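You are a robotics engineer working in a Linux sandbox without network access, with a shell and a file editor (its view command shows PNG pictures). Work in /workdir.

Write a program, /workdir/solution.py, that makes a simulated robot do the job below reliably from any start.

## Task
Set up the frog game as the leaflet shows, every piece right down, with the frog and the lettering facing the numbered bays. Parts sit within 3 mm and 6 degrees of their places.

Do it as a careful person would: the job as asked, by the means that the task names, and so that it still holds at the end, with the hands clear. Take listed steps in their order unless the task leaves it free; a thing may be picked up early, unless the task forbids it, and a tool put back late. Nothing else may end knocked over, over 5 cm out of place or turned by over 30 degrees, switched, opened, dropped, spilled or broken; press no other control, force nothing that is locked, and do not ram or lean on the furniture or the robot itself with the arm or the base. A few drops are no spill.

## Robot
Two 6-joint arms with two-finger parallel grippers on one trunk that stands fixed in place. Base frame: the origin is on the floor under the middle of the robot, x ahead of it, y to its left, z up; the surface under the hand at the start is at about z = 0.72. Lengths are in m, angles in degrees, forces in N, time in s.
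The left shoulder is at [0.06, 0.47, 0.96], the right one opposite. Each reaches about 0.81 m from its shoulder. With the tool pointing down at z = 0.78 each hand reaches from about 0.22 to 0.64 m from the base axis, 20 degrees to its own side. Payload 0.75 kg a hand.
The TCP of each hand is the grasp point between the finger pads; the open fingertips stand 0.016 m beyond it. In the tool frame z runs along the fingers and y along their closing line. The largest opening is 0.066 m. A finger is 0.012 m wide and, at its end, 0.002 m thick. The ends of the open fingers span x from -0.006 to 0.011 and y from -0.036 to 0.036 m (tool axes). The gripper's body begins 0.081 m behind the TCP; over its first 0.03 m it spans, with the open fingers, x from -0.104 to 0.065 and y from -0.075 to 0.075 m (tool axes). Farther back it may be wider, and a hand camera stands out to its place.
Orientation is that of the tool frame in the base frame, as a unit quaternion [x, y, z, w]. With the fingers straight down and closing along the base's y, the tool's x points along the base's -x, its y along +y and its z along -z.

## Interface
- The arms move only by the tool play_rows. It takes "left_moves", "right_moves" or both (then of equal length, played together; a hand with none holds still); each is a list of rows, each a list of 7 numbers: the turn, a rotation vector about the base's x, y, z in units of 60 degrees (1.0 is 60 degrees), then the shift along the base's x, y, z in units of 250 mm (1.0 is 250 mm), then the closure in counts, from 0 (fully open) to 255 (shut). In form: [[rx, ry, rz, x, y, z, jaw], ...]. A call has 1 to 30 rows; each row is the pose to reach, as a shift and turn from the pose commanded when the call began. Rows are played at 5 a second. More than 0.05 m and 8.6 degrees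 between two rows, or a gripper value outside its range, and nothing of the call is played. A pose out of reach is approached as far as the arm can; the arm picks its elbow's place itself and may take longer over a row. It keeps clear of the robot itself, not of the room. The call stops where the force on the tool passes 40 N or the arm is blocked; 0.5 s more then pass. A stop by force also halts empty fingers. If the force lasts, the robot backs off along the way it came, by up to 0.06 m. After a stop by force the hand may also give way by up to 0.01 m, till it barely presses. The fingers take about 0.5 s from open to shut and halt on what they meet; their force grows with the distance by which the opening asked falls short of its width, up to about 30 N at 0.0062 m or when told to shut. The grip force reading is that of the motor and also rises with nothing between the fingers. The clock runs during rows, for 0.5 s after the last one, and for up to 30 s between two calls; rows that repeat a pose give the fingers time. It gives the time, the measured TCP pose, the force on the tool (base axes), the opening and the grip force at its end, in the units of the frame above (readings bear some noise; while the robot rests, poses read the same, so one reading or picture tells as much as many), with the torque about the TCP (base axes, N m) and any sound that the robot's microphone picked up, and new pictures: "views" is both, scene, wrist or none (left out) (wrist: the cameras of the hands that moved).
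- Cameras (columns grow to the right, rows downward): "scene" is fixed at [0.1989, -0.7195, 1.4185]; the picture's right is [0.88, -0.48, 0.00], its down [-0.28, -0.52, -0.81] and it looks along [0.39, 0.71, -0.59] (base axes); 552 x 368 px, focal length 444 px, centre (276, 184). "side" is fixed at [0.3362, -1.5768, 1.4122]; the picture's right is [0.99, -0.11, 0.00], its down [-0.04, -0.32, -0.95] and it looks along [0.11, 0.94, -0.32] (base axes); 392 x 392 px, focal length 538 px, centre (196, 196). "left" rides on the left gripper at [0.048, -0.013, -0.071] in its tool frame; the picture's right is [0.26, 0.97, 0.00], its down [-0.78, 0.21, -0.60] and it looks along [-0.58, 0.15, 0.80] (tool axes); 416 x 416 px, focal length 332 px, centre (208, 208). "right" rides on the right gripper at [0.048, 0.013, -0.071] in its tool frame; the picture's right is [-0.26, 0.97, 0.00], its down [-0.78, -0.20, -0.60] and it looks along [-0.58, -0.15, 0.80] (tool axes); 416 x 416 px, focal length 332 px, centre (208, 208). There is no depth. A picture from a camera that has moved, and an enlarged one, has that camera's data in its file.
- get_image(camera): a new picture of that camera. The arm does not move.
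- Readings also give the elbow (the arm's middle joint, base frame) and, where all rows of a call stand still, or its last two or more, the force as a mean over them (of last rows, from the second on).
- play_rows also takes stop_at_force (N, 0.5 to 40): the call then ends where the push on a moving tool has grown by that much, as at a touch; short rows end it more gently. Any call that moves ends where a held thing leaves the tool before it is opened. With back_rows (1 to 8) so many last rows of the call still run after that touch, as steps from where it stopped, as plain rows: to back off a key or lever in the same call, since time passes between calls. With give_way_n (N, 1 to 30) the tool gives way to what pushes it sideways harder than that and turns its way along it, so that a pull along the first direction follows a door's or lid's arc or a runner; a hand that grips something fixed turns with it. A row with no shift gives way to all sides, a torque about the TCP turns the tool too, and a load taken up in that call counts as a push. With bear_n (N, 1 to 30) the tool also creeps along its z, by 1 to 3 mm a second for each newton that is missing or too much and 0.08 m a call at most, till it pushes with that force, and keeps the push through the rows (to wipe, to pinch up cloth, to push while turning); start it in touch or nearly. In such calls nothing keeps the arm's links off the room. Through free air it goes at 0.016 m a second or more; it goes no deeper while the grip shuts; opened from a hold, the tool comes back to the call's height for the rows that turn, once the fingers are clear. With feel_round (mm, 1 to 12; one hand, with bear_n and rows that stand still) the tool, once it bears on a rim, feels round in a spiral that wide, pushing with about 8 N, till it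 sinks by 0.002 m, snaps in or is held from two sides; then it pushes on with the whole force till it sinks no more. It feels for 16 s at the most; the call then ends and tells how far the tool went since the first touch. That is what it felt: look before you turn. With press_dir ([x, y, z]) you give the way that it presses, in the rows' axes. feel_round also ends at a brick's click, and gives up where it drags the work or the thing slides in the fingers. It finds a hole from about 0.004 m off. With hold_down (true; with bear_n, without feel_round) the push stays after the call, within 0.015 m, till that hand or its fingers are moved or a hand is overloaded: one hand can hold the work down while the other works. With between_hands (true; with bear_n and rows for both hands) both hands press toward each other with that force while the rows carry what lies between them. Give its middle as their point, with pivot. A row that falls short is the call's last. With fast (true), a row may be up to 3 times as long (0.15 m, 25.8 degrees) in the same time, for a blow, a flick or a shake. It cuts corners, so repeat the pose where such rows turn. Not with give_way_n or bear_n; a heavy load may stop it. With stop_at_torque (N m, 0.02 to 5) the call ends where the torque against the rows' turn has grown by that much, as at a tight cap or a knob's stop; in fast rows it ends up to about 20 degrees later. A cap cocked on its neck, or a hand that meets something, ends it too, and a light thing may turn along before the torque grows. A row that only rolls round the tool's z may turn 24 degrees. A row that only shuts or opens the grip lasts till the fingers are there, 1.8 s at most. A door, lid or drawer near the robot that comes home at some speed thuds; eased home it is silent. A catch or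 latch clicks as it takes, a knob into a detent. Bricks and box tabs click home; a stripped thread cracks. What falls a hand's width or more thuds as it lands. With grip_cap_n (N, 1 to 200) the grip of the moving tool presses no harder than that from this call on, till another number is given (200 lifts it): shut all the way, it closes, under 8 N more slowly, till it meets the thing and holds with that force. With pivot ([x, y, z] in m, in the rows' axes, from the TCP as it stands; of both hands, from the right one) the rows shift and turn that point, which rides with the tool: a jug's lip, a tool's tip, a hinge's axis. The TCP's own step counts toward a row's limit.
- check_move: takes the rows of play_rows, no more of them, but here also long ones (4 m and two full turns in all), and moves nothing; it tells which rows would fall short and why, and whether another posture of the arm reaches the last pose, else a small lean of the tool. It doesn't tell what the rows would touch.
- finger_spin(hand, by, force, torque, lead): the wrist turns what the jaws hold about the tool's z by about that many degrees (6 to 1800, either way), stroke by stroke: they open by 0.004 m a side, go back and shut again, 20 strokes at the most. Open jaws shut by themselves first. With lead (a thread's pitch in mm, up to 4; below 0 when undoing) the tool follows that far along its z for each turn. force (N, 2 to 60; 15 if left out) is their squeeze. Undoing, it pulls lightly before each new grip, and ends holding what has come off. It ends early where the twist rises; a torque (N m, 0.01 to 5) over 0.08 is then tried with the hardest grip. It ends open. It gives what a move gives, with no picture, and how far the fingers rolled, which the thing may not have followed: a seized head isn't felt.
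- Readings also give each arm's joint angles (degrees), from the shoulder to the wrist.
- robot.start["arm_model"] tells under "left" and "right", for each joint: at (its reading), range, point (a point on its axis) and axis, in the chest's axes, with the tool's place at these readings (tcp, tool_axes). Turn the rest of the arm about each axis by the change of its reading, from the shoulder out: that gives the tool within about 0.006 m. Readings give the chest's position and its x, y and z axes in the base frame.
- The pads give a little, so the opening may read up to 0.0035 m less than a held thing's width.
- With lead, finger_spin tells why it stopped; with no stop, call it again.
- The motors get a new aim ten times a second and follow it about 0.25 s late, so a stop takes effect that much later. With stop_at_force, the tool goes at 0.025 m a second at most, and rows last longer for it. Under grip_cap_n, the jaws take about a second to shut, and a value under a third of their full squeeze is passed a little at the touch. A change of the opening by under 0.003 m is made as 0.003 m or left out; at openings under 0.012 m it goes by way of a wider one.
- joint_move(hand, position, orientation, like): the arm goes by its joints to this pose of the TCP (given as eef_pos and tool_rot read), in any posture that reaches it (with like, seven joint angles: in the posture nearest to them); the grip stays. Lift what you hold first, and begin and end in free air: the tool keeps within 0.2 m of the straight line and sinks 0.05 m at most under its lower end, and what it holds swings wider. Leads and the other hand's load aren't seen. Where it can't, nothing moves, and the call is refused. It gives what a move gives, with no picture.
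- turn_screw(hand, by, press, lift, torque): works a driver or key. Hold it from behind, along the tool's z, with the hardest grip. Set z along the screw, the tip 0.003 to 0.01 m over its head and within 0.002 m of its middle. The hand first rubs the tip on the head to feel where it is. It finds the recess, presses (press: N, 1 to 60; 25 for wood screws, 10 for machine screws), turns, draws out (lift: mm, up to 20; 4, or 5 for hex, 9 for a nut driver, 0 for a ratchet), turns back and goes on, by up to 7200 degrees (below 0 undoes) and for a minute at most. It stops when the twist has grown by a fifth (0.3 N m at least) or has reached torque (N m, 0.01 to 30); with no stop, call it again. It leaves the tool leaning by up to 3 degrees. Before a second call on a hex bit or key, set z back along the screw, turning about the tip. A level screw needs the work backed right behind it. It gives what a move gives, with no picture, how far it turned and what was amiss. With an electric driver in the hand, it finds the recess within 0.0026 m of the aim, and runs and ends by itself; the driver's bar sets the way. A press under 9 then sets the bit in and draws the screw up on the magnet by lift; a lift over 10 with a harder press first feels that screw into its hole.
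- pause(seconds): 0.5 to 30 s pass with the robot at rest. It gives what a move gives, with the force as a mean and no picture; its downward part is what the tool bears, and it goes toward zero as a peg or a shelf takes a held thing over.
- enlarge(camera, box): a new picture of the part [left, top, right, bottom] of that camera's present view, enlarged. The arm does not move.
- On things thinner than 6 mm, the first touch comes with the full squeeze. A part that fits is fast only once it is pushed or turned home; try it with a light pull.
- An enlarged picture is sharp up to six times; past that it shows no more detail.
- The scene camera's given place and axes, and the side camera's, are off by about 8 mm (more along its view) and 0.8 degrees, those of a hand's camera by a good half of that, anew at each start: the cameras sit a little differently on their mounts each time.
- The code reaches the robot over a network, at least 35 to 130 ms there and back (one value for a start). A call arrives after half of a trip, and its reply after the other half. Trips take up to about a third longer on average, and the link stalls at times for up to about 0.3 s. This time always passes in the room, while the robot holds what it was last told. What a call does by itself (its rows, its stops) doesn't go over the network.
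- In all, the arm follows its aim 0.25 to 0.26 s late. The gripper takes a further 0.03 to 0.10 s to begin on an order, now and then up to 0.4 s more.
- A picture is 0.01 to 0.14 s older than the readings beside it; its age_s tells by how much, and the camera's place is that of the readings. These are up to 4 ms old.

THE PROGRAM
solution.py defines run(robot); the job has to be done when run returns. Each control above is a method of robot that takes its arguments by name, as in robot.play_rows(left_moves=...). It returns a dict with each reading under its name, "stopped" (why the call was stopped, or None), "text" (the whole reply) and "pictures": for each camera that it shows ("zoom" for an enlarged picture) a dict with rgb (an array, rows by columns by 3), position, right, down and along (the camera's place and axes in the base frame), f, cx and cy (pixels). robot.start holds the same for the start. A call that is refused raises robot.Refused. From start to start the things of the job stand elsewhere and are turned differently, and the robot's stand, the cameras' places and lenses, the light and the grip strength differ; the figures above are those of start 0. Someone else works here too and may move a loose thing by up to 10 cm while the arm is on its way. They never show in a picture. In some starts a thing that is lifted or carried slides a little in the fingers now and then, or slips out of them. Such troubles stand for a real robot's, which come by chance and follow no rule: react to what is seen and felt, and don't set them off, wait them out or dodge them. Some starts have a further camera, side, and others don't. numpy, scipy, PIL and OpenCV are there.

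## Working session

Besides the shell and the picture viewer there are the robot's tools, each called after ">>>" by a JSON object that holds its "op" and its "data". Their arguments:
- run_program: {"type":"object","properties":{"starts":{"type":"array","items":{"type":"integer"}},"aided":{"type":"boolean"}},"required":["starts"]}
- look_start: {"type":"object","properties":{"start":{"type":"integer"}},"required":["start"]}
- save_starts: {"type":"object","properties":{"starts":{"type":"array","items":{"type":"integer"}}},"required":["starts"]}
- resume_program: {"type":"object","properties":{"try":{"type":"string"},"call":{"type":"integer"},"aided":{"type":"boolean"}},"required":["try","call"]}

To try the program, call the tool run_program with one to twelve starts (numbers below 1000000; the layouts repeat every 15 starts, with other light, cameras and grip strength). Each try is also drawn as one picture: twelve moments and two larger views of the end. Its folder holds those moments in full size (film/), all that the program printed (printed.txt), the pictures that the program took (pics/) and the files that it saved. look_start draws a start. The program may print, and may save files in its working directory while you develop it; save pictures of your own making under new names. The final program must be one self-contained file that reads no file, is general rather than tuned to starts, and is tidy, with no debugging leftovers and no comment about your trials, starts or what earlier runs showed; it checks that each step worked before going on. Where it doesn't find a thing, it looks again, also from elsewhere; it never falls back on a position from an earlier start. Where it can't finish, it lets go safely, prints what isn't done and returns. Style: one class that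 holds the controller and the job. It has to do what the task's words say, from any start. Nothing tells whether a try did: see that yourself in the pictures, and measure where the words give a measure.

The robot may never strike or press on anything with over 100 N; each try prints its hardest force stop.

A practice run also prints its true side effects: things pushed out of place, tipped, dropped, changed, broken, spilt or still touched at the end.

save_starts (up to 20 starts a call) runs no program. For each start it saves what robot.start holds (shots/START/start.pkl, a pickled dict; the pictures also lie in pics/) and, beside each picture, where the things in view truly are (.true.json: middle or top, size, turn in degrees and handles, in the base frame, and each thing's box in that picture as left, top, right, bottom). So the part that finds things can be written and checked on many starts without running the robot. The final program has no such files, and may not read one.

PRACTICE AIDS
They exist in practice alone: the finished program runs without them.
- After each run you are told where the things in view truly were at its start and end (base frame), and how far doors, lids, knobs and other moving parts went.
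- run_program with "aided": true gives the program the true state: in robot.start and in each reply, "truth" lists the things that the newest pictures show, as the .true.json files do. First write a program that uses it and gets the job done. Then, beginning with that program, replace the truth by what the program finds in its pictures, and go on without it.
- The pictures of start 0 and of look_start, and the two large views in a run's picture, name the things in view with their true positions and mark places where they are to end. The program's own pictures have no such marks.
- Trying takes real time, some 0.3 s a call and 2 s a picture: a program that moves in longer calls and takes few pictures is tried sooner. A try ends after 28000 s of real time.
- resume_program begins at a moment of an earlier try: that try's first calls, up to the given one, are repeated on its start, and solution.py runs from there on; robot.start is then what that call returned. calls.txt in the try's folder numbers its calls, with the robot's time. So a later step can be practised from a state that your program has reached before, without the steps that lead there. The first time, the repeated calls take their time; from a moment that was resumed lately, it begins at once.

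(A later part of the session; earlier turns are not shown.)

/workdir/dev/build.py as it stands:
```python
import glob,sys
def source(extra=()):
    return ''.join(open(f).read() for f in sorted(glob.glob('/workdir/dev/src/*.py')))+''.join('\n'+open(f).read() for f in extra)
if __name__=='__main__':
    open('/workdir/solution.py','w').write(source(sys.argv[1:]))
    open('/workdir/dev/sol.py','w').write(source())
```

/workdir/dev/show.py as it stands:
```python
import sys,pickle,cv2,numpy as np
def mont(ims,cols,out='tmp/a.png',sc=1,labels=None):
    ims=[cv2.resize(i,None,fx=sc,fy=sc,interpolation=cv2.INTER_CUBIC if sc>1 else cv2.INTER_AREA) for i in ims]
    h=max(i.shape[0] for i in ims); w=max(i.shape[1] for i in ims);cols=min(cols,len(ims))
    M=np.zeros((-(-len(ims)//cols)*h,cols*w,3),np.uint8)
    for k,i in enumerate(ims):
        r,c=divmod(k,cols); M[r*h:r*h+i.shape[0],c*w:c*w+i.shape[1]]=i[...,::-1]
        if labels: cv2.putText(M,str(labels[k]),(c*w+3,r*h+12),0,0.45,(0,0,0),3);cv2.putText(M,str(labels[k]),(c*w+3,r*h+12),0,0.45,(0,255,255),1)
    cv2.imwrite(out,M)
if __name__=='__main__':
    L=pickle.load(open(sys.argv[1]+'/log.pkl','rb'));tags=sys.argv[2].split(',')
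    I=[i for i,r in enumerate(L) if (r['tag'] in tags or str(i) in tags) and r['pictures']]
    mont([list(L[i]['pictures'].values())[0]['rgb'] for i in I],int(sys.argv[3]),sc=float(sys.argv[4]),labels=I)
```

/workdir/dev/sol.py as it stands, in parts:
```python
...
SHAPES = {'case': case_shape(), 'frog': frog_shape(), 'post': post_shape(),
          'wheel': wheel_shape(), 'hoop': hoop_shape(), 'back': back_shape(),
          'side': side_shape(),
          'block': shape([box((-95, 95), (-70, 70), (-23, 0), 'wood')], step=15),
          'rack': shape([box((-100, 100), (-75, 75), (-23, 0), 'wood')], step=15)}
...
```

```bash
cd /workdir && cat > tmp/t.py <<'EOF'
import pickle,numpy as np
np.set_printoptions(suppress=True,linewidth=200,precision=1)
for s,hs in ((102,('left','right')),(20,('right',)),(101,('right',)),(111,('left',))):
  O=pickle.load(open(f'runs/020_start{s}/moves.pkl','rb'))
  for h in hs:
    M=[o for o in O if o[0]==h and o[1]!='x'];print(s,h)
    for i in range(0,80,8) if (s,h)==(102,'left') else (0,32,56):
        m=M[i:i+8];print(m[0][5][[2,4]],'q2',np.array([(o[5]-o[4])[1] for o in m]),'q3',np.array([(o[5]-o[4])[2] for o in m]),'q5',np.array([(o[5]-o[4])[4] for o in m[1:3]]),'F',np.array([int(np.linalg.norm(o[6])) for o in m]),sum(not o[2] for o in m))
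EOF
python3 tmp/t.py | sed -E 's/ +/ /g'
```

```text
102 left
[110. 70.] q2 [-0.2 -0.2 -1.5 -0.1 -1.4 -0.1 -1.4 0. ] q3 [-0.8 -0.7 0. -0.3 -0.9 -0.1 0. -0.9] q5 [ 0.2 -0.1] F [ 7 9 11 3 6 5 12 8] 0
[110. 25.] q2 [-1.6 -0.2 -1.6 -0.2 -1.8 -0.4 -1.6 -0.1] q3 [-0.5 -0.9 -0.1 -0.2 -0.6 0.1 -0.1 -1. ] q5 [-0.1 -0.3] F [ 5 10 12 5 7 4 11 8] 0
[80. 70.] q2 [-0. -0.1 -2. -0.4 -1.8 -0.3 -1.7 -0.2] q3 [-1.3 -1.3 -0. -0.1 -1.1 -0.1 -0.2 -1. ] q5 [ 0.7 -0.1] F [11 13 16 3 7 4 14 13] 0
[80. 25.] q2 [-2. -0.5 -2.4 -0.4 -2.1 -0.5 -2.2 -0.3] q3 [-0.4 -0.5 0.3 -0.1 -0.8 0.1 0.1 -0.9] q5 [-0.5 -0.6] F [12 15 17 5 7 3 16 12] 0
[60. 70.] q2 [-0.4 -0.4 -2.3 -0.3 -2.2 -0.3 -2.2 -0.3] q3 [-0.9 -0.9 0.1 -0.3 -0.9 -0.3 0.1 -0.9] q5 [ 0.1 -0.2] F [16 17 20 3 9 3 19 15] 0
[60. 25.] q2 [-2.3 -0.4 -2.4 -0.7 -2.4 -0.5 -2.4 -0.5] q3 [-0.3 -1. -0.1 -0.3 -0.8 -0. 0.2 -0.6] q5 [-0.1 -0.5] F [ 9 18 22 5 8 3 20 18] 0
[50. 70.] q2 [-0.3 -0.4 -2.3 -0.4 -2.4 -0.1 -2.1 -0.1] q3 [-1.1 -1. -0.2 -0.5 -0.7 -0.6 -0.4 -1.4] q5 [0.4 0. ] F [18 20 23 10 7 3 22 18] 0
[50. 25.] q2 [-2.7 -0.5 -2.5 -0.6 -2.5 -0.2 -2.2 -0.6] q3 [ 0.2 -0.9 -0.1 -0.3 -0.7 -0.5 -0.3 -0.5] q5 [-0.1 -0.5] F [21 22 25 11 8 4 23 19] 0
[43. 70.] q2 [-0.6 0.3 -2.1 -0.1 -2.1 0.1 -2.3 -0.4] q3 [-0.9 -2.2 -0.6 -0.7 -1.3 -1.1 -0.2 -0.9] q5 [0.9 0.1] F [ 8 21 27 4 11 3 25 21] 0
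[43. 25.] q2 [-2.2 -0.5 -2.6 -0.4 -2.5 -0.4 -2.5 -0.3] q3 [-0.5 -0.9 -0.1 -0.7 -1. -0.4 -0.2 -1.2] q5 [-0. -0.4] F [23 22 27 15 8 5 26 21] 0
102 right
[110. 70.] q2 [-0.2 -0.1 -1.2 -0. -1.5 -0.2 -1.5 -0.2] q3 [-0.9 -0.9 -0.2 -0.3 -0.8 -0.1 0.1 -0.9] q5 [0.5 0.1] F [ 8 9 11 4 6 5 11 8] 0
[60. 70.] q2 [-0.4 -0.2 -2.1 -0.3 -2. -0.5 -2. -0.4] q3 [-0.8 -1.2 -0.1 -0.5 -1.1 -0. -0.3 -0.9] q5 [ 0.3 -0.2] F [16 16 20 4 6 3 18 15] 0
[50. 25.] q2 [-2. -0.5 -2.5 -0.5 -2.5 -0.4 -2.4 -0.5] q3 [-0.8 -0.9 0. -0.1 -0.6 -0. 0.1 -0.7] q5 [-0.2 -0.7] F [12 20 23 6 6 4 22 19] 0
20 right
[110. 70.] q2 [-0.1 0. -1.4 -0.1 -1.4 -0.1 -1.3 -0.2] q3 [-1. -1.1 -0.1 -0.4 -0.9 -0.1 -0.1 -0.9] q5 [ 0.4 -0. ] F [ 7 10 12 3 7 4 11 10] 0
[60. 70.] q2 [-0.6 -0.7 -2.4 -0.5 -2.3 -0.3 -2.4 -0.4] q3 [-0.6 -0.3 0.2 -0.1 -0.6 -0. 0.4 -0.8] q5 [-0.3 -0.5] F [18 20 23 5 7 4 21 18] 0
[50. 25.] q2 [-2.4 -0.6 -2.7 -0.5 -2.6 -0.5 -2.5 -0.4] q3 [-0.6 -0.6 0.6 -0.4 -0.2 0.2 0.2 -0.7] q5 [-0.5 -1. ] F [ 6 24 28 16 6 4 24 22] 0
101 right
[110. 70.] q2 [-0.1 -0.3 -1.5 -0.2 -1.5 -0.1 -1.5 -0. ] q3 [-0.9 -0.8 0.1 -0.1 -0.6 0.1 0.1 -0.9] q5 [ 0.1 -0.3] F [ 7 10 12 3 7 4 11 10] 0
[60. 70.] q2 [-0.4 -0.4 -2.4 -0.4 -2.4 -0.6 -2.1 -0.5] q3 [-0.7 -0.8 0.2 -0.1 -0.4 0.3 0. -0.7] q5 [-0.1 -0.3] F [17 19 22 4 8 4 21 18] 0
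[50. 25.] q2 [-2.4 -0.4 -2.6 -0.7 -2.5 -0.6 -2.5 -0.3] q3 [-0.2 -1.1 0.6 -0.1 -0.7 0.1 0.3 -0.9] q5 [-0.1 -1. ] F [13 23 26 4 8 6 24 20] 0
111 left
[110. 70.] q2 [-0. -0.4 -1.7 -0.4 -1.6 -0.3 -1.5 -0.2] q3 [-1. -0.6 0.2 0.1 -0.6 0.1 0.3 -0.7] q5 [ 0. -0.3] F [ 8 10 13 4 6 4 10 9] 0
[60. 70.] q2 [-0.6 -0.7 -2.4 -0.5 -2.2 -0.6 -2.1 -0.8] q3 [-0.3 -0.2 0.3 -0. -0.5 0.1 -0.1 -0.1] q5 [-0.5 -0.6] F [13 18 21 3 9 3 19 17] 0
[50. 25.] q2 [-2.2 -0.4 -2.5 -0.5 -2.5 -0.5 -2.5 -0.5] q3 [-0.5 -0.8 0.2 -0. -0.5 0.1 0.4 -0.6] q5 [-0.5 -0.9] F [15 23 26 5 7 5 23 21] 0
```

```bash
cd /workdir
cat > tmp/t.py <<'EOF'
import sys;sys.path.insert(0,'dev')
from tools import *
for k in ('frog','wheel','post','hoop','side','back'):
    F=SHAPES[k];vol=np.array([s.hull.volume for s in F.solids]);com=vol@np.array([s.frame[:3,3] for s in F.solids])/vol.sum();print(k,com,vol.sum())
    P=np.vstack([s.hull.points for s in F.solids]);H=ConvexHull(P);out=[]
    for eq in np.unique(H.equations.round(4),axis=0):
        h=-(eq[:3]@com+eq[3]);foot=com+h*eq[:3]
        if (H.equations@np.r_[foot,1]).max()<0.02: out.append((eq[:3].round(2).tolist(),round(h,1),round(np.degrees(np.arccos(-eq[2])))))
    print([o for o in out if o[0][0]>=0][:14])
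EOF
python3 tmp/t.py | sed 's/np.float64//g'
```

```text
frog [-0.   -3.31 28.02] 135287.50183674428
[([-0.0, -0.56, -0.83], (40.5), 34), ([0.0, 0.0, -1.0], (43.0), 0), ([0.0, 0.56, -0.83], (44.2), 34), ([0.0, 0.71, 0.7], (25.5), 135), ([0.03, 0.72, 0.7], (25.5), 134), ([0.23, -0.63, -0.74], (41.0), 42), ([0.23, 0.63, -0.74], (45.2), 42), ([0.28, 0.72, 0.63], (26.1), 129), ([0.41, 0.7, 0.58], (26.0), 125), ([0.94, 0.17, 0.28], (26.6), 106), ([0.99, -0.06, 0.09], (25.5), 95)]
wheel [0. 0. 0.] 16580.469276520642
[([-0.0, -1.0, -0.0], (14.9), 90), ([0.0, -0.71, -0.71], (20.0), 45), ([0.0, -0.71, 0.71], (20.0), 135), ([0.0, 0.0, -1.0], (14.9), 0), ([-0.0, -0.0, 1.0], (14.9), 180), ([-0.0, 0.71, -0.71], (20.0), 45), ([-0.0, 0.71, 0.71], (20.0), 135), ([-0.0, 1.0, -0.0], (14.9), 90), ([1.0, -0.0, 0.0], (41.0), 90)]
post [ 0.    0.   14.94] 8628.8
[([0.0, -1.0, 0.0], (4.0), 90), ([0.0, 0.0, -1.0], (29.9), 0), ([-0.0, -0.0, 1.0], (30.1), 180), ([0.0, 1.0, -0.0], (4.0), 90), ([1.0, -0.0, 0.0], (11.0), 90)]
hoop [-0.    0.   21.17] 5325.881864911428
[([0.0, -1.0, 0.06], (4.9), 93), ([-0.0, -0.0, -1.0], (36.2), 0), ([-0.0, 1.0, 0.06], (4.9), 93)]
side [ 0.    0.   39.55] 109811.25
[([0.0, -1.0, -0.0], (4.5), 90), ([-0.0, -0.0, -1.0], (54.5), 0), ([-0.0, 1.0, 0.0], (4.5), 90), ([1.0, -0.0, -0.0], (83.8), 90)]
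back [ 0.   -0.01 58.11] 269701.69000000006
[([-0.0, -1.0, -0.0], (4.7), 90), ([-0.0, -1.0, -0.0], (4.7), 90), ([0.0, -1.0, 0.0], (4.7), 90), ([0.0, 0.0, -1.0], (73.1), 0), ([0.0, 1.0, -0.0], (4.5), 90), ([0.03, 0.0, 1.0], (61.9), 178), ([1.0, -0.0, 0.0], (129.4), 90)]
```

```bash
cd /workdir && ls && wc -l dev/src/*.py && cat dev/src/00* dev/src/10_geom.py dev/src/20_models.py 2>/dev/null
```

```text
dev
mont.py
pics
runs
shots
solution.py
start0
tmp
  234 dev/src/10_geom.py
  271 dev/src/20_models.py
   83 dev/src/25_paint.py
  147 dev/src/30_filter.py
  102 dev/src/40_track.py
  195 dev/src/45_look.py
  179 dev/src/50_plan.py
  183 dev/src/60_move.py
  176 dev/src/70_handle.py
  110 dev/src/80_job.py
 1680 total
"""Sets up the frog game with two soft arms, guided by their hand cameras.

One Kalman filter holds the arms' calibration and the pose of every thing. It is fed by
fitting the things' outlines to pictures; while one hand works, the other one watches.
Lengths are in millimetres and angles in degrees, but a twist is (radians, millimetres).
"""
from itertools import product
from types import SimpleNamespace as Record

import cv2
import numpy as np
from numpy.linalg import norm
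from scipy.spatial import ConvexHull
from scipy.spatial.transform import Rotation

# Raised where a step does not go as planned; the job then looks again and starts it anew.
Setback = RuntimeError


# ---------------------------------------------------------------------------- poses

def shift(x=0.0, y=0.0, z=0.0):
    pose = np.eye(4)
    pose[:3, 3] = x, y, z
    return pose


def turn(axis, angle):
    i, j = {'x': (1, 2), 'y': (2, 0), 'z': (0, 1)}[axis]
    pose = np.eye(4)
    pose[i, i] = pose[j, j] = np.cos(np.radians(angle))
    pose[j, i] = np.sin(np.radians(angle))
    pose[i, j] = -pose[j, i]
    return pose


def upright(x, y, z, yaw=0.0):
    return shift(x, y, z) @ turn('z', yaw)


def yaw_of(pose):
    return np.degrees(np.arctan2(pose[1, 0], pose[0, 0]))


def wrap(angle):
    return (angle + 180) % 360 - 180


def inv(pose):
    back = np.eye(4)
    back[:3, :3] = pose[:3, :3].T
    back[:3, 3] = -pose[:3, 3] @ pose[:3, :3]
    return back


def apply(pose, points):
    return np.asarray(points) @ pose[:3, :3].T + pose[:3, 3]


def unit(vectors):
    return vectors / (norm(vectors, axis=-1, keepdims=True) + 1e-12)


def exp(twist):
    pose = shift(*twist[3:])
    pose[:3, :3] = Rotation.from_rotvec(twist[:3]).as_matrix()
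    return pose


def log(pose):
    return np.r_[Rotation.from_matrix(pose[:3, :3]).as_rotvec(), pose[:3, 3]]


def adjoint(pose):
    """Takes a twist in the pose's own frame to the frame in which the pose is given."""
    matrix = np.zeros((6, 6))
    matrix[:3, :3] = matrix[3:, 3:] = pose[:3, :3]
    matrix[3:, :3] = np.cross(pose[:3, 3], pose[:3, :3].T).T
    return matrix


def spread(degrees, millimetres):
    """The covariance of a twist with these standard deviations."""
    return np.diag(np.r_[np.radians(degrees) * np.ones(3), np.ones(3) * millimetres] ** 2)


def eased(count):
    """Shares of a way, up to 1, that begin and end gently."""
    steps = np.minimum(np.minimum(np.arange(count) + 1, count - np.arange(count)), 4)
    return steps.cumsum() / steps.sum()


def circle(count):
    angles = np.arange(count) * 2 * np.pi / count
    return np.c_[np.cos(angles), np.sin(angles), np.zeros(count)]


# --------------------------------------------------------------------------- solids

def convex(points, paint, frame=np.eye(4)):
    """The convex hull of points given in a frame, whose axes also align its bounding box."""
    points = np.asarray(points, float)
    low, high = points.min(0), points.max(0)
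    hull = ConvexHull(apply(frame, points))
    normals = hull.equations[:, :3]
    edges = [(*np.delete(hull.simplices[a], k), a, b)
             for a, others in enumerate(hull.neighbors) for k, b in enumerate(others)
             if a < b and normals[a] @ normals[b] < 0.99999]
    return Record(paint=paint, frame=frame @ shift(*(low + high) / 2), half=(high - low) / 2,
                  hull=hull, edges=np.array(edges), round=False,
                  planes=np.unique(hull.equations.round(6), axis=0))


def box(xs, ys, zs, paint, frame=np.eye(4)):
    return convex(list(product(xs, ys, zs)), paint, frame)


def plate(corners, thickness, paint):
    return convex([(x, y * thickness, z) for x, z in corners for y in (-0.5, 0.5)], paint)


def rod(rings, paint, frame):
    """A turned solid along the frame's z, from (radius, z) pairs."""
    return convex(np.vstack([circle(16) * r + [0, 0, z] for r, z in rings]), paint, frame)


def egg(centre, radii, pitch, paint):
    rings = [circle(12) * np.cos(a) + [0, 0, np.sin(a)] for a in np.radians(range(-88, 89, 22))]
    solid = convex(np.vstack(rings) * radii, paint, shift(*centre) @ turn('x', pitch))
    solid.round = True
    return solid


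def shape(solids, holes=(), step=8.0):
    """A rigid thing: solids, holes in its plane z = 0, and points all over its skin."""
    points = []
    for solid in solids:
        for a, b, c in solid.hull.points[solid.hull.simplices]:
            n = int(max(norm(a - b), norm(b - c), norm(c - a)) / step) + 1
            i, j = np.triu_indices(n + 1)
            points.append(a + np.outer(i / n, b - a) + np.outer(1 - j / n, c - a))
    points = np.vstack([solid.hull.points for solid in solids] + points)
    low, high = points.min(0), points.max(0)
    keep = np.unique(np.floor(points / step), axis=0, return_index=True)[1]
    return Record(solids=solids, holes=holes, skin=points[keep], paint=solids[0].paint,
                  centre=(low + high) / 2, half=(high - low) / 2)


def box_distance(points, half):
    """Signed distance from a box about the origin."""
    beyond = np.abs(points) - half
    return norm(np.maximum(beyond, 0), axis=-1) + np.minimum(beyond.max(-1), 0)


def hit(solid, eyes, rays):
    """How far each ray runs before it enters the solid."""
    if solid.round:
        start = apply(inv(solid.frame), eyes) / solid.half
        way = rays @ solid.frame[:3, :3] / solid.half
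        a, b = (way * way).sum(1), (way * start).sum(1)
        root = b * b - a * ((start * start).sum(1) - 1)
        return np.where((root > 0) & (b < 0), (-b - np.sqrt(np.abs(root))) / a, np.inf)
    slope = rays @ solid.planes[:, :3].T + 1e-12
    reach = -(eyes @ solid.planes[:, :3].T + solid.planes[:, 3]) / slope
    enter = np.where(slope < 0, reach, -np.inf).max(1)
    leave = np.where(slope > 0, reach, np.inf).min(1)
    return np.where((enter < leave) & (enter > 0), enter, np.inf)


def cast(scene, eyes, targets):
    """Distance, owner and paint of what the rays towards the targets meet first."""
    eyes = np.broadcast_to(eyes, targets.shape)
    rays = unit(targets - eyes)
    depth = np.full(len(rays), np.inf)
    owner, paint = np.full((2, len(rays)), '', object)

    def passing(start, way, centre, radius):
        offset = centre - start
        along = np.maximum((offset * way).sum(1), 0)
        return np.flatnonzero((offset * offset).sum(1) - along ** 2 < radius ** 2)

    for name, pose, form in scene:
        near = passing(eyes, rays, apply(pose, form.centre), norm(form.half))
        start, way = apply(inv(pose), eyes[near]), rays[near] @ pose[:3, :3]
        for solid in form.solids if len(near) else ():
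            some = passing(start, way, solid.frame[:3, 3], norm(solid.half))
            if len(some):
                reach = hit(solid, start[some], way[some])
                first = reach < depth[near[some]]
                index = near[some[first]]
                depth[index], owner[index], paint[index] = reach[first], name, solid.paint
    return depth, owner, paint


def silhouette(solid, eye, step):
    """Points along a solid's outline as seen from the eye, and the outward normals there."""
    if solid.round:
        seen_from = apply(inv(solid.frame), eye) / solid.half
        across = np.linalg.svd(seen_from[None])[2][[1, 2, 0]]
        far = seen_from @ seen_from
        ring = circle(int(2 * np.pi * solid.half.mean() / step) + 3) @ across
        ring = ring * np.sqrt(abs(1 - 1 / far)) + seen_from / far
        return (apply(solid.frame, ring * solid.half),
                unit(ring / solid.half) @ solid.frame[:3, :3].T)
    facing = solid.hull.equations @ np.r_[eye, 1] > 0
    edges = solid.edges[facing[solid.edges[:, 2]] != facing[solid.edges[:, 3]]]
    start, end = solid.hull.points[edges[:, 0]], solid.hull.points[edges[:, 1]]
    lengths = norm(end - start, axis=1)
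    marks = np.arange(step / 2, lengths.sum() - 1e-6, step)
    index = np.searchsorted(lengths.cumsum(), marks)
    way = unit(end - start)[index]
    points = end[index] - way * (lengths.cumsum()[index] - marks)[:, None]
    normals = unit(np.cross(way, points - eye))
    outward = np.sign((normals * (points - solid.hull.points.mean(0))).sum(1))
    return points, normals * outward[:, None]


def rim(hole, eye, step):
    """The same for the dark inside of a chamfered hole, round or square."""
    if len(hole) == 3:
        flat = circle(max(8, int(2 * np.pi * hole[2] / step)))
        points = flat * hole[2]
    else:
        flat = np.repeat(circle(4), 5, axis=0)
        along = np.tile(np.linspace(-0.65, 0.65, 5), 4)[:, None]
        points = (flat + flat[:, [1, 0, 2]] * along) * [*hole[2:], 0]
    points = points + [*hole[:2], 0]
    view = eye - points
    chamfer_hidden = (view * flat).sum(1) > view[:, 2]
    points = points + CHAMFER * np.where(chamfer_hidden[:, None], flat, [0, 0, -1])
    normals = unit(np.cross(np.cross([0, 0, 1], flat), view))
    return points, normals * np.sign((normals * flat).sum(1))[:, None]


# ------------------------------------------------------------------------- the game
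# A part's origin is the middle of the face it rests on when seated; a base's origin is
# the middle of its top. The case's bays, the frog and the lettering face their own -y.

TABLE = 720.0
PEG = 15.0
CHAMFER = 1.2
BOTH = (-1, 1)


def peg(x, width, thickness, paint):
    return box((x - width / 2, x + width / 2), (-thickness / 2, thickness / 2), (-PEG, 0), paint)


def frog_shape():
    solids = [egg((0, 4, 29), (20.9, 32.8, 19.6), -38, 'frog'),
              egg((0, -19, 58.7), (21.9, 23, 8.1), -42.6, 'frog'),
              egg((0, -24, 39.7), (22, 22, 6.1), -4, 'frog'),
              egg((0, -18.7, 48.7), (18, 15, 10.7), -22, 'red'),
              convex(np.vstack([circle(32) * [28, 34.1, 0] + [0, 0, z] for z in (0, 4.6)]), 'frog'),
              peg(0, 32, 24, 'vague')]
    for side in BOTH:
        solids += [egg((19.5 * side, 12.8, 15.9), (8.3, 19.1, 12.6), -20, 'frog'),
                   egg((12 * side, -11.8, 63.8), (6.3, 6.3, 6.3), 0, 'frog'),
                   egg((14.8 * side, -13.9, 66.9), (3.6, 3.6, 3.6), 0, 'vague'),
                   egg((16 * side, -19, 15), (4.5, 4.5, 15), -15, 'vague')]
    return shape(solids, step=6)


def post_shape():
    horn = np.array([(3.6, 30.5), (11, 30.5), (11, 45), (7, 45), (3.6, 40)])
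    return shape([box((-11, 11), (-4, 4), (0, 30.5), 'black'), peg(0, 14, 8, 'black')]
                 + [plate(horn * [side, 1], 8, 'black') for side in BOTH], step=4)


def wheel_shape():
    along_x = turn('y', 90)
    return shape([box((-23, 23), (-20, 20), (-1.1, 1.1), 'red', turn('x', 45 * side))
                  for side in BOTH]
                 + [rod([(5, -26), (6.3, -24), (6.3, 24), (5, 26)], 'red', along_x),
                    rod([(3, -41), (3, 41)], 'vague', along_x)], step=4)


def hoop_shape():
    solids = [rod([(3, -4.6), (3, 4.6)], 'brass', shift(z=31) @ turn('y', -angle) @ shift(21.6))
              for angle in np.arange(11.25, 180, 22.5)]
    for side in BOTH:
        solids += [rod([(3, -PEG), (3, 31)], 'brass', shift(22 * side)),
                   rod([(6, 0), (6, 2.5), (3.5, 4)], 'brass', shift(22 * side))]
    return shape(solids, step=4)


def side_shape():
    corners = [(-83.75, 0), (83.75, 0), (83.75, 85), (38.75, 85), (-83.75, 40)]
    return shape([plate(corners, 9, 'red')] + [peg(45 * side, 24, 9, 'vague') for side in BOTH])


def back_shape():
    heights = (120, 119.4, 118, 115.3, 111, 104.5, 90.5)
    top = [(129.4 * side * i / 6, z) for i, z in enumerate(heights) for side in BOTH]
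    return shape([plate([(-129.4, 0), (129.4, 0)] + top, 9, 'green'),
                  box((-110, 110), (-4.7, -4), (57.7, 62.3), 'yellow')]
                 + [peg(70 * side, 28, 9, 'vague') for side in BOTH])


def case_shape():
    pairs = [(70, 103, 14.4, 4.9), (125, 58.7, 4.9, 12.4), (125, -31.3, 4.9, 12.4),
             (72, 45, 17), (80, -25, 17), (102, -62, 3.4), (58, -62, 3.4), (31, -70, 4.4, 7.4)]
    holes = [(0, -70, 18), (0, 40, 16.4, 12.4)]
    holes += [(hole[0] * side, *hole[1:]) for hole in pairs for side in BOTH]
    return shape([box((-140, 140), (-120, 120), (-18, 0), 'wood'),
                  box((-140, 140), (-120, 120), (-62, -18), 'green')], holes, 15)


SHAPES = {'case': case_shape(), 'frog': frog_shape(), 'post': post_shape(),
          'wheel': wheel_shape(), 'hoop': hoop_shape(), 'back': back_shape(),
          'side': side_shape(),
          'block': shape([box((-95, 95), (-70, 70), (-23, 0), 'wood')], step=15),
          'rack': shape([box((-100, 100), (-75, 75), (-23, 0), 'wood')], step=15)}

# How high the origin of a thing is when it stands on the table.
STANDING = {'case': 62, 'block': 23, 'rack': 23, 'frog': PEG, 'wheel': 15}

WEIGHT = {'frog': 3.5, 'back': 1.5, 'side': 0.6}

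# The parts' places in the case, in the leaflet's order.
SEATS = {'frog': shift(0, 40),
         'post 1': upright(-31, -70, 0, 90), 'post 2': upright(31, -70, 0, 90),
         'wheel': shift(0, -70, 33.5),
         'hoop 1': shift(-80, -62), 'hoop 2': shift(80, -62),
         'back board': shift(0, 103),
         'side board 1': upright(-125, 13.7, 0, 90), 'side board 2': upright(125, 13.7, 0, 90)}

# The sockets in which the parts come.
PACKED = {'post 1': ('block', upright(-70, 35, 0, 90)), 'post 2': ('block', upright(-20, 35, 0, 90)),
          'hoop 1': ('block', shift(-45, -45)), 'hoop 2': ('block', shift(45, -45)),
          'back board': ('rack', shift(0, 55)),
          'side board 1': ('rack', shift(0, -55)), 'side board 2': ('rack', shift())}


# The play of a part in its socket.
SEATED = {'frog': spread((0.2, 0.2, 1), 0.3), 'post': spread((1.2, 0.4, 1.5), 0.3),
          'wheel': spread((20, 0.3, 0.6), 0.5), 'hoop': spread((0.8, 0.2, 0.5), 0.3),
          'back': spread((0.8, 0.1, 0.2), 0.3), 'side': spread((0.8, 0.1, 0.3), 0.3)}

# Parts of the table to look at in turn.
SURVEY = [(450, -20), (520, -280), (520, 330), (680, -250), (330, -150), (450, 40), (660, 50),
          (500, -450), (330, 300), (700, 330)]


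def kind(name):
    return name.split()[0]


# ------------------------------------------------------------------------ the robot

SHOULDER = {'left': np.array([60.0, 470, 960]), 'right': np.array([60.0, -470, 960])}
MIRROR = {'left': np.array([-1, 1, 1, -1, 1, -1]), 'right': np.ones(6)}
OTHER = {'left': 'right', 'right': 'left'}
UPPER_ARM, FOREARM, HAND, ELBOW_SET = 305.9, 300.0, 200.0, 11.24
LOWEST = np.array([-25, -75, 38, -150, 15, -166])
HIGHEST = np.array([125, 64, 160, 150, 117, 166])
REST = np.array([5.0, -45, 125, 0, 90, 0])
# The share of a row that one degree of each joint takes at the most.
PACE = np.array([0.33, 0.33, 0.22, 0.14, 0.14, 0.14])
# Degrees that a joint gives to one newton, for each millimetre that a degree of it moves the tool.
SOFTNESS = np.array([0.03, 0.014, 0.018, 0.05, 0.08, 0.05])
OPEN = 66.0
TIP = 16.0
SPARE = 16.0
STANDOFF = 60.0
LIFT = 45.0
PUSH_GAP = 16.0
AWKWARD = 7.5

FINGER = shape([convex([(x * half, y, z) for half, ys, z in
                        ((6, (0, 2.5), TIP), (28, (5, 27), -54), (28, (5, 27), -81))
                        for x in BOTH for y in ys], 'black')], step=6)
PALM = shape([box((-25, 25), (-75, 75), (-112, -81), 'black'),
              box((-60, 35), (-36, 36), (-215, -112), 'black'),
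              box((-104, -55), (-25, 25), (-155, -102), 'black'),
              box((42, 66), (-26, 26), (-112, -69), 'black')], step=14)
LIMB = shape([box((-32, 32), (-38, 38), (0, FOREARM), 'black')], step=35)
ROOM = [('table', shift(500, 0, TABLE - 50), (900, 900, 50)),
        ('stand', shift(-40, 0, 780), (200, 640, 62)),
        ('leaflet', shift(900, 20, 860), (170, 150, 140)),
        ('wall', shift(500, 760, 1000), (900, 100, 900)),
        ('wall', shift(500, -800, 1000), (900, 100, 900))]


def links(hand, joints):
    """The frames of the six joints, and last that of the tool, seen from the shoulder."""
    a = joints * MIRROR[hand]
    elbow = turn('y', ELBOW_SET) @ shift(z=UPPER_ARM) @ turn('y', a[2] - ELBOW_SET)
    frames = [turn('z', a[0])]
    for step in (turn('y', a[1]), elbow, shift(z=FOREARM) @ turn('z', a[3]),
                 turn('y', a[4]), turn('z', a[5]), shift(z=HAND)):
        frames.append(frames[-1] @ step)
    return frames


def joint_twists(hand, joints, base):
    """The twist that one degree of each joint makes, with the shoulder at this pose."""
    twists = [adjoint(base @ frame)[:, axis] for frame, axis in zip(links(hand, joints), (2, 1, 1, 2, 1, 2))]
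    return np.transpose(twists) * np.radians(MIRROR[hand])


def read_joints(hand, reply):
    """The joint readings, refined by the tool's position, which is rounded more finely."""
    joints = np.delete(reply[hand + '_joint angles'], 2)
    tool = links(hand, joints)[-1][:3, 3]
    rest = np.array(reply[hand + '_eef_pos']) * 1000 - SHOULDER[hand] - tool
    return joints + np.linalg.pinv(joint_twists(hand, joints, shift(*-tool))[3:]) @ rest


def strides(hand, path):
    """The share of a full row that each step of a joint path takes."""
    tools = [links(hand, joints)[-1] for joints in path]
    twists = np.array([log(inv(a) @ b) for a, b in zip(tools, tools[1:])])
    return np.max([np.degrees(norm(twists[:, :3], axis=1)) / 8.6, norm(twists[:, 3:], axis=1) / 50,
                   np.abs(np.diff(path, axis=0)).max(1) / 9], axis=0)


def solve(hand, tool, leeway):
    """The joints for a tool pose seen from the shoulder, or None beyond easy reach."""
    wrist = tool[:3, 3] - HAND * tool[:3, 2]
    far = norm(wrist)
    if not 100 < far < UPPER_ARM + FOREARM:
        return None
    swing = np.degrees(np.arctan2(wrist[1], wrist[0]))
    inner = np.arccos((UPPER_ARM ** 2 + far ** 2 - FOREARM ** 2) / (2 * UPPER_ARM * far))
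    lean = np.degrees(np.arccos(wrist[2] / far) - inner)
    bend = np.degrees(np.arccos((far ** 2 - UPPER_ARM ** 2 - FOREARM ** 2)
                                / (2 * UPPER_ARM * FOREARM)))
    rest = (turn('z', swing) @ turn('y', lean + bend)).T @ tool
    twists = np.degrees([np.arctan2(rest[1, 2], rest[0, 2]), np.arccos(np.clip(rest[2, 2], -1, 1)),
                         np.arctan2(rest[2, 1], -rest[2, 0])])
    joints = np.array([swing, lean - ELBOW_SET, bend + ELBOW_SET, *twists]) * MIRROR[hand]
    return joints if np.maximum(LOWEST - joints, joints - HIGHEST).max() < leeway else None


def grasp(pad, yaw, lean, width, cost=0.0, depth=7.0, frame=np.eye(4), rough=False):
    """Tool poses in a thing's frame, with the fingertips this deep beyond the pad point.

    A rough grasp only serves to shift a thing about on the table."""
    tool = frame @ upright(*pad, yaw) @ turn('y', 180 - lean) @ shift(z=depth - TIP)
    return [Record(tool=tool @ turn('z', roll), width=width, cost=cost + (lean / 25) ** 2, rough=rough,
                   opening=min(OPEN, width + SPARE) if width else 0) for roll in (0, 180)]


def head_grasp(yaw, lean):
    """A grasp across the frog's head, from any side."""
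    tool = grasp((0, -20, 65), yaw, lean, 0, depth=12)[0].tool
    skin = apply(inv(tool), SHAPES['frog'].skin)
    between = skin[(skin[:, 2] < TIP) & (np.abs(skin[:, 0]) < 6 + 0.3 * (TIP - skin[:, 2])), 1]
    pad = apply(tool, [0, (between.min() + between.max()) / 2, TIP - 12])
    return grasp(pad, yaw, lean, np.ptp(between), 3, 12, rough=True)


def grasp_table():
    table = {kind(name): [] for name in SEATS}
    for lean in range(-70, 71, 10):
        table['frog'] += grasp((0, 1, 31), 90, lean, 41, depth=3 + abs(lean) / 15)
        table['post'] += grasp((0, 0, 26), 0, lean, 8) + grasp((0, 0, 33), 90, lean, 22, 1.5)
        table['hoop'] += grasp((0, 0, 25), 90, lean, 50, 1, 10)
        for side in BOTH if abs(lean) <= 60 else ():
            # The pads lie along the bow, so that it cannot roll between them.
            bow = np.radians(np.clip(20 + side * lean, 5, 90))
            table['hoop'] += grasp((21 * side * np.cos(bow), 0, 31 + 21 * np.sin(bow)), 0, lean, 6,
                                   2 * (side * lean < -25), 13)
        for yaw in (0, 30, 60, 120, 150):
            table['frog'] += head_grasp(yaw, lean)
        for roll in range(0, 360, 90):
            table['wheel'] += grasp((0, 0, 13), 0, lean, 30, 0, 11, turn('x', roll))
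            if abs(lean) < 40:
                table['wheel'] += grasp((0, 0, 16), 0, lean, 2.3, 4, 6, turn('x', roll + 45))
        for x, z in ((0, 108), (-50 * np.sign(lean), 104)):
            table['back'] += grasp((x, 0, z), 0, lean, 9, abs(x) / 15, 14)
        for x, z in ((5, 60), (50, 70) if lean < 0 else (-40, 44)):
            table['side'] += grasp((x, 0, z), 0, lean, 9, abs(x) / 20, 14)
    return {name: [grip for grip in grips if box_distance(
        apply(grip.tool, PALM.skin) - SHAPES[name].centre, SHAPES[name].half).min() > 3]
        for name, grips in table.items()}


def handle_table():
    """For each thing, places at which it slides a base along: pinched, or pushed when shut."""
    leans = range(-30, 31, 15)
    webs = [(0, -102, 0, 35)] + [web for side in BOTH for web in (
        (117 * side, -25, 90, 46), (113 * side, 45, 90, 54), (76 * side, 10, 6.5 * side, 43))]
    sites = {'case': [((x, y, -3), yaw, leans, width, 0, 10) for x, y, yaw, width in webs],
             'side': [((x, 0, 25), 0, range(-45, 46, 15), 9, 0, 7) for x in (-55, 0, 55)],
             'post': [((0, 0, 16), yaw, range(-60, 61, 15), width, 1, 7) for yaw, width in ((0, 8), (90, 22))],
             'rack': [], 'block': []}
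    for name, yaw, along in product(('case', 'rack', 'block'), (0, 90, 180, 270), (-0.8, -0.4, 0, 0.4, 0.8)):
        half = SHAPES[name].half
        pad = apply(turn('z', yaw), [-1, along, 0]) * half - [0, 0, 0.8 * half[2]]
        sites[name].append((pad, yaw, (25, 35, 45, 55), 0, 0, -PUSH_GAP))
    return {name: [Record(pad=np.array(pad), grips=[grip for lean in leans for grip in grasp(pad, yaw, lean, *rest)],
                          inward=None if rest[0] else turn('z', yaw)[:3, 0])
                   for pad, yaw, leans, *rest in places] for name, places in sites.items()}


GRASPS = grasp_table()
HANDLES = handle_table()
# Turns of a part that make no difference in its seat.
TWINS = {name: [turn('z', yaw) @ turn('x', roll)
                for yaw in ((0, 180) if name in ('post', 'hoop', 'wheel') else (0,))
                for roll in (range(0, 360, 15) if name == 'wheel' else (0,))] for name in GRASPS}
```

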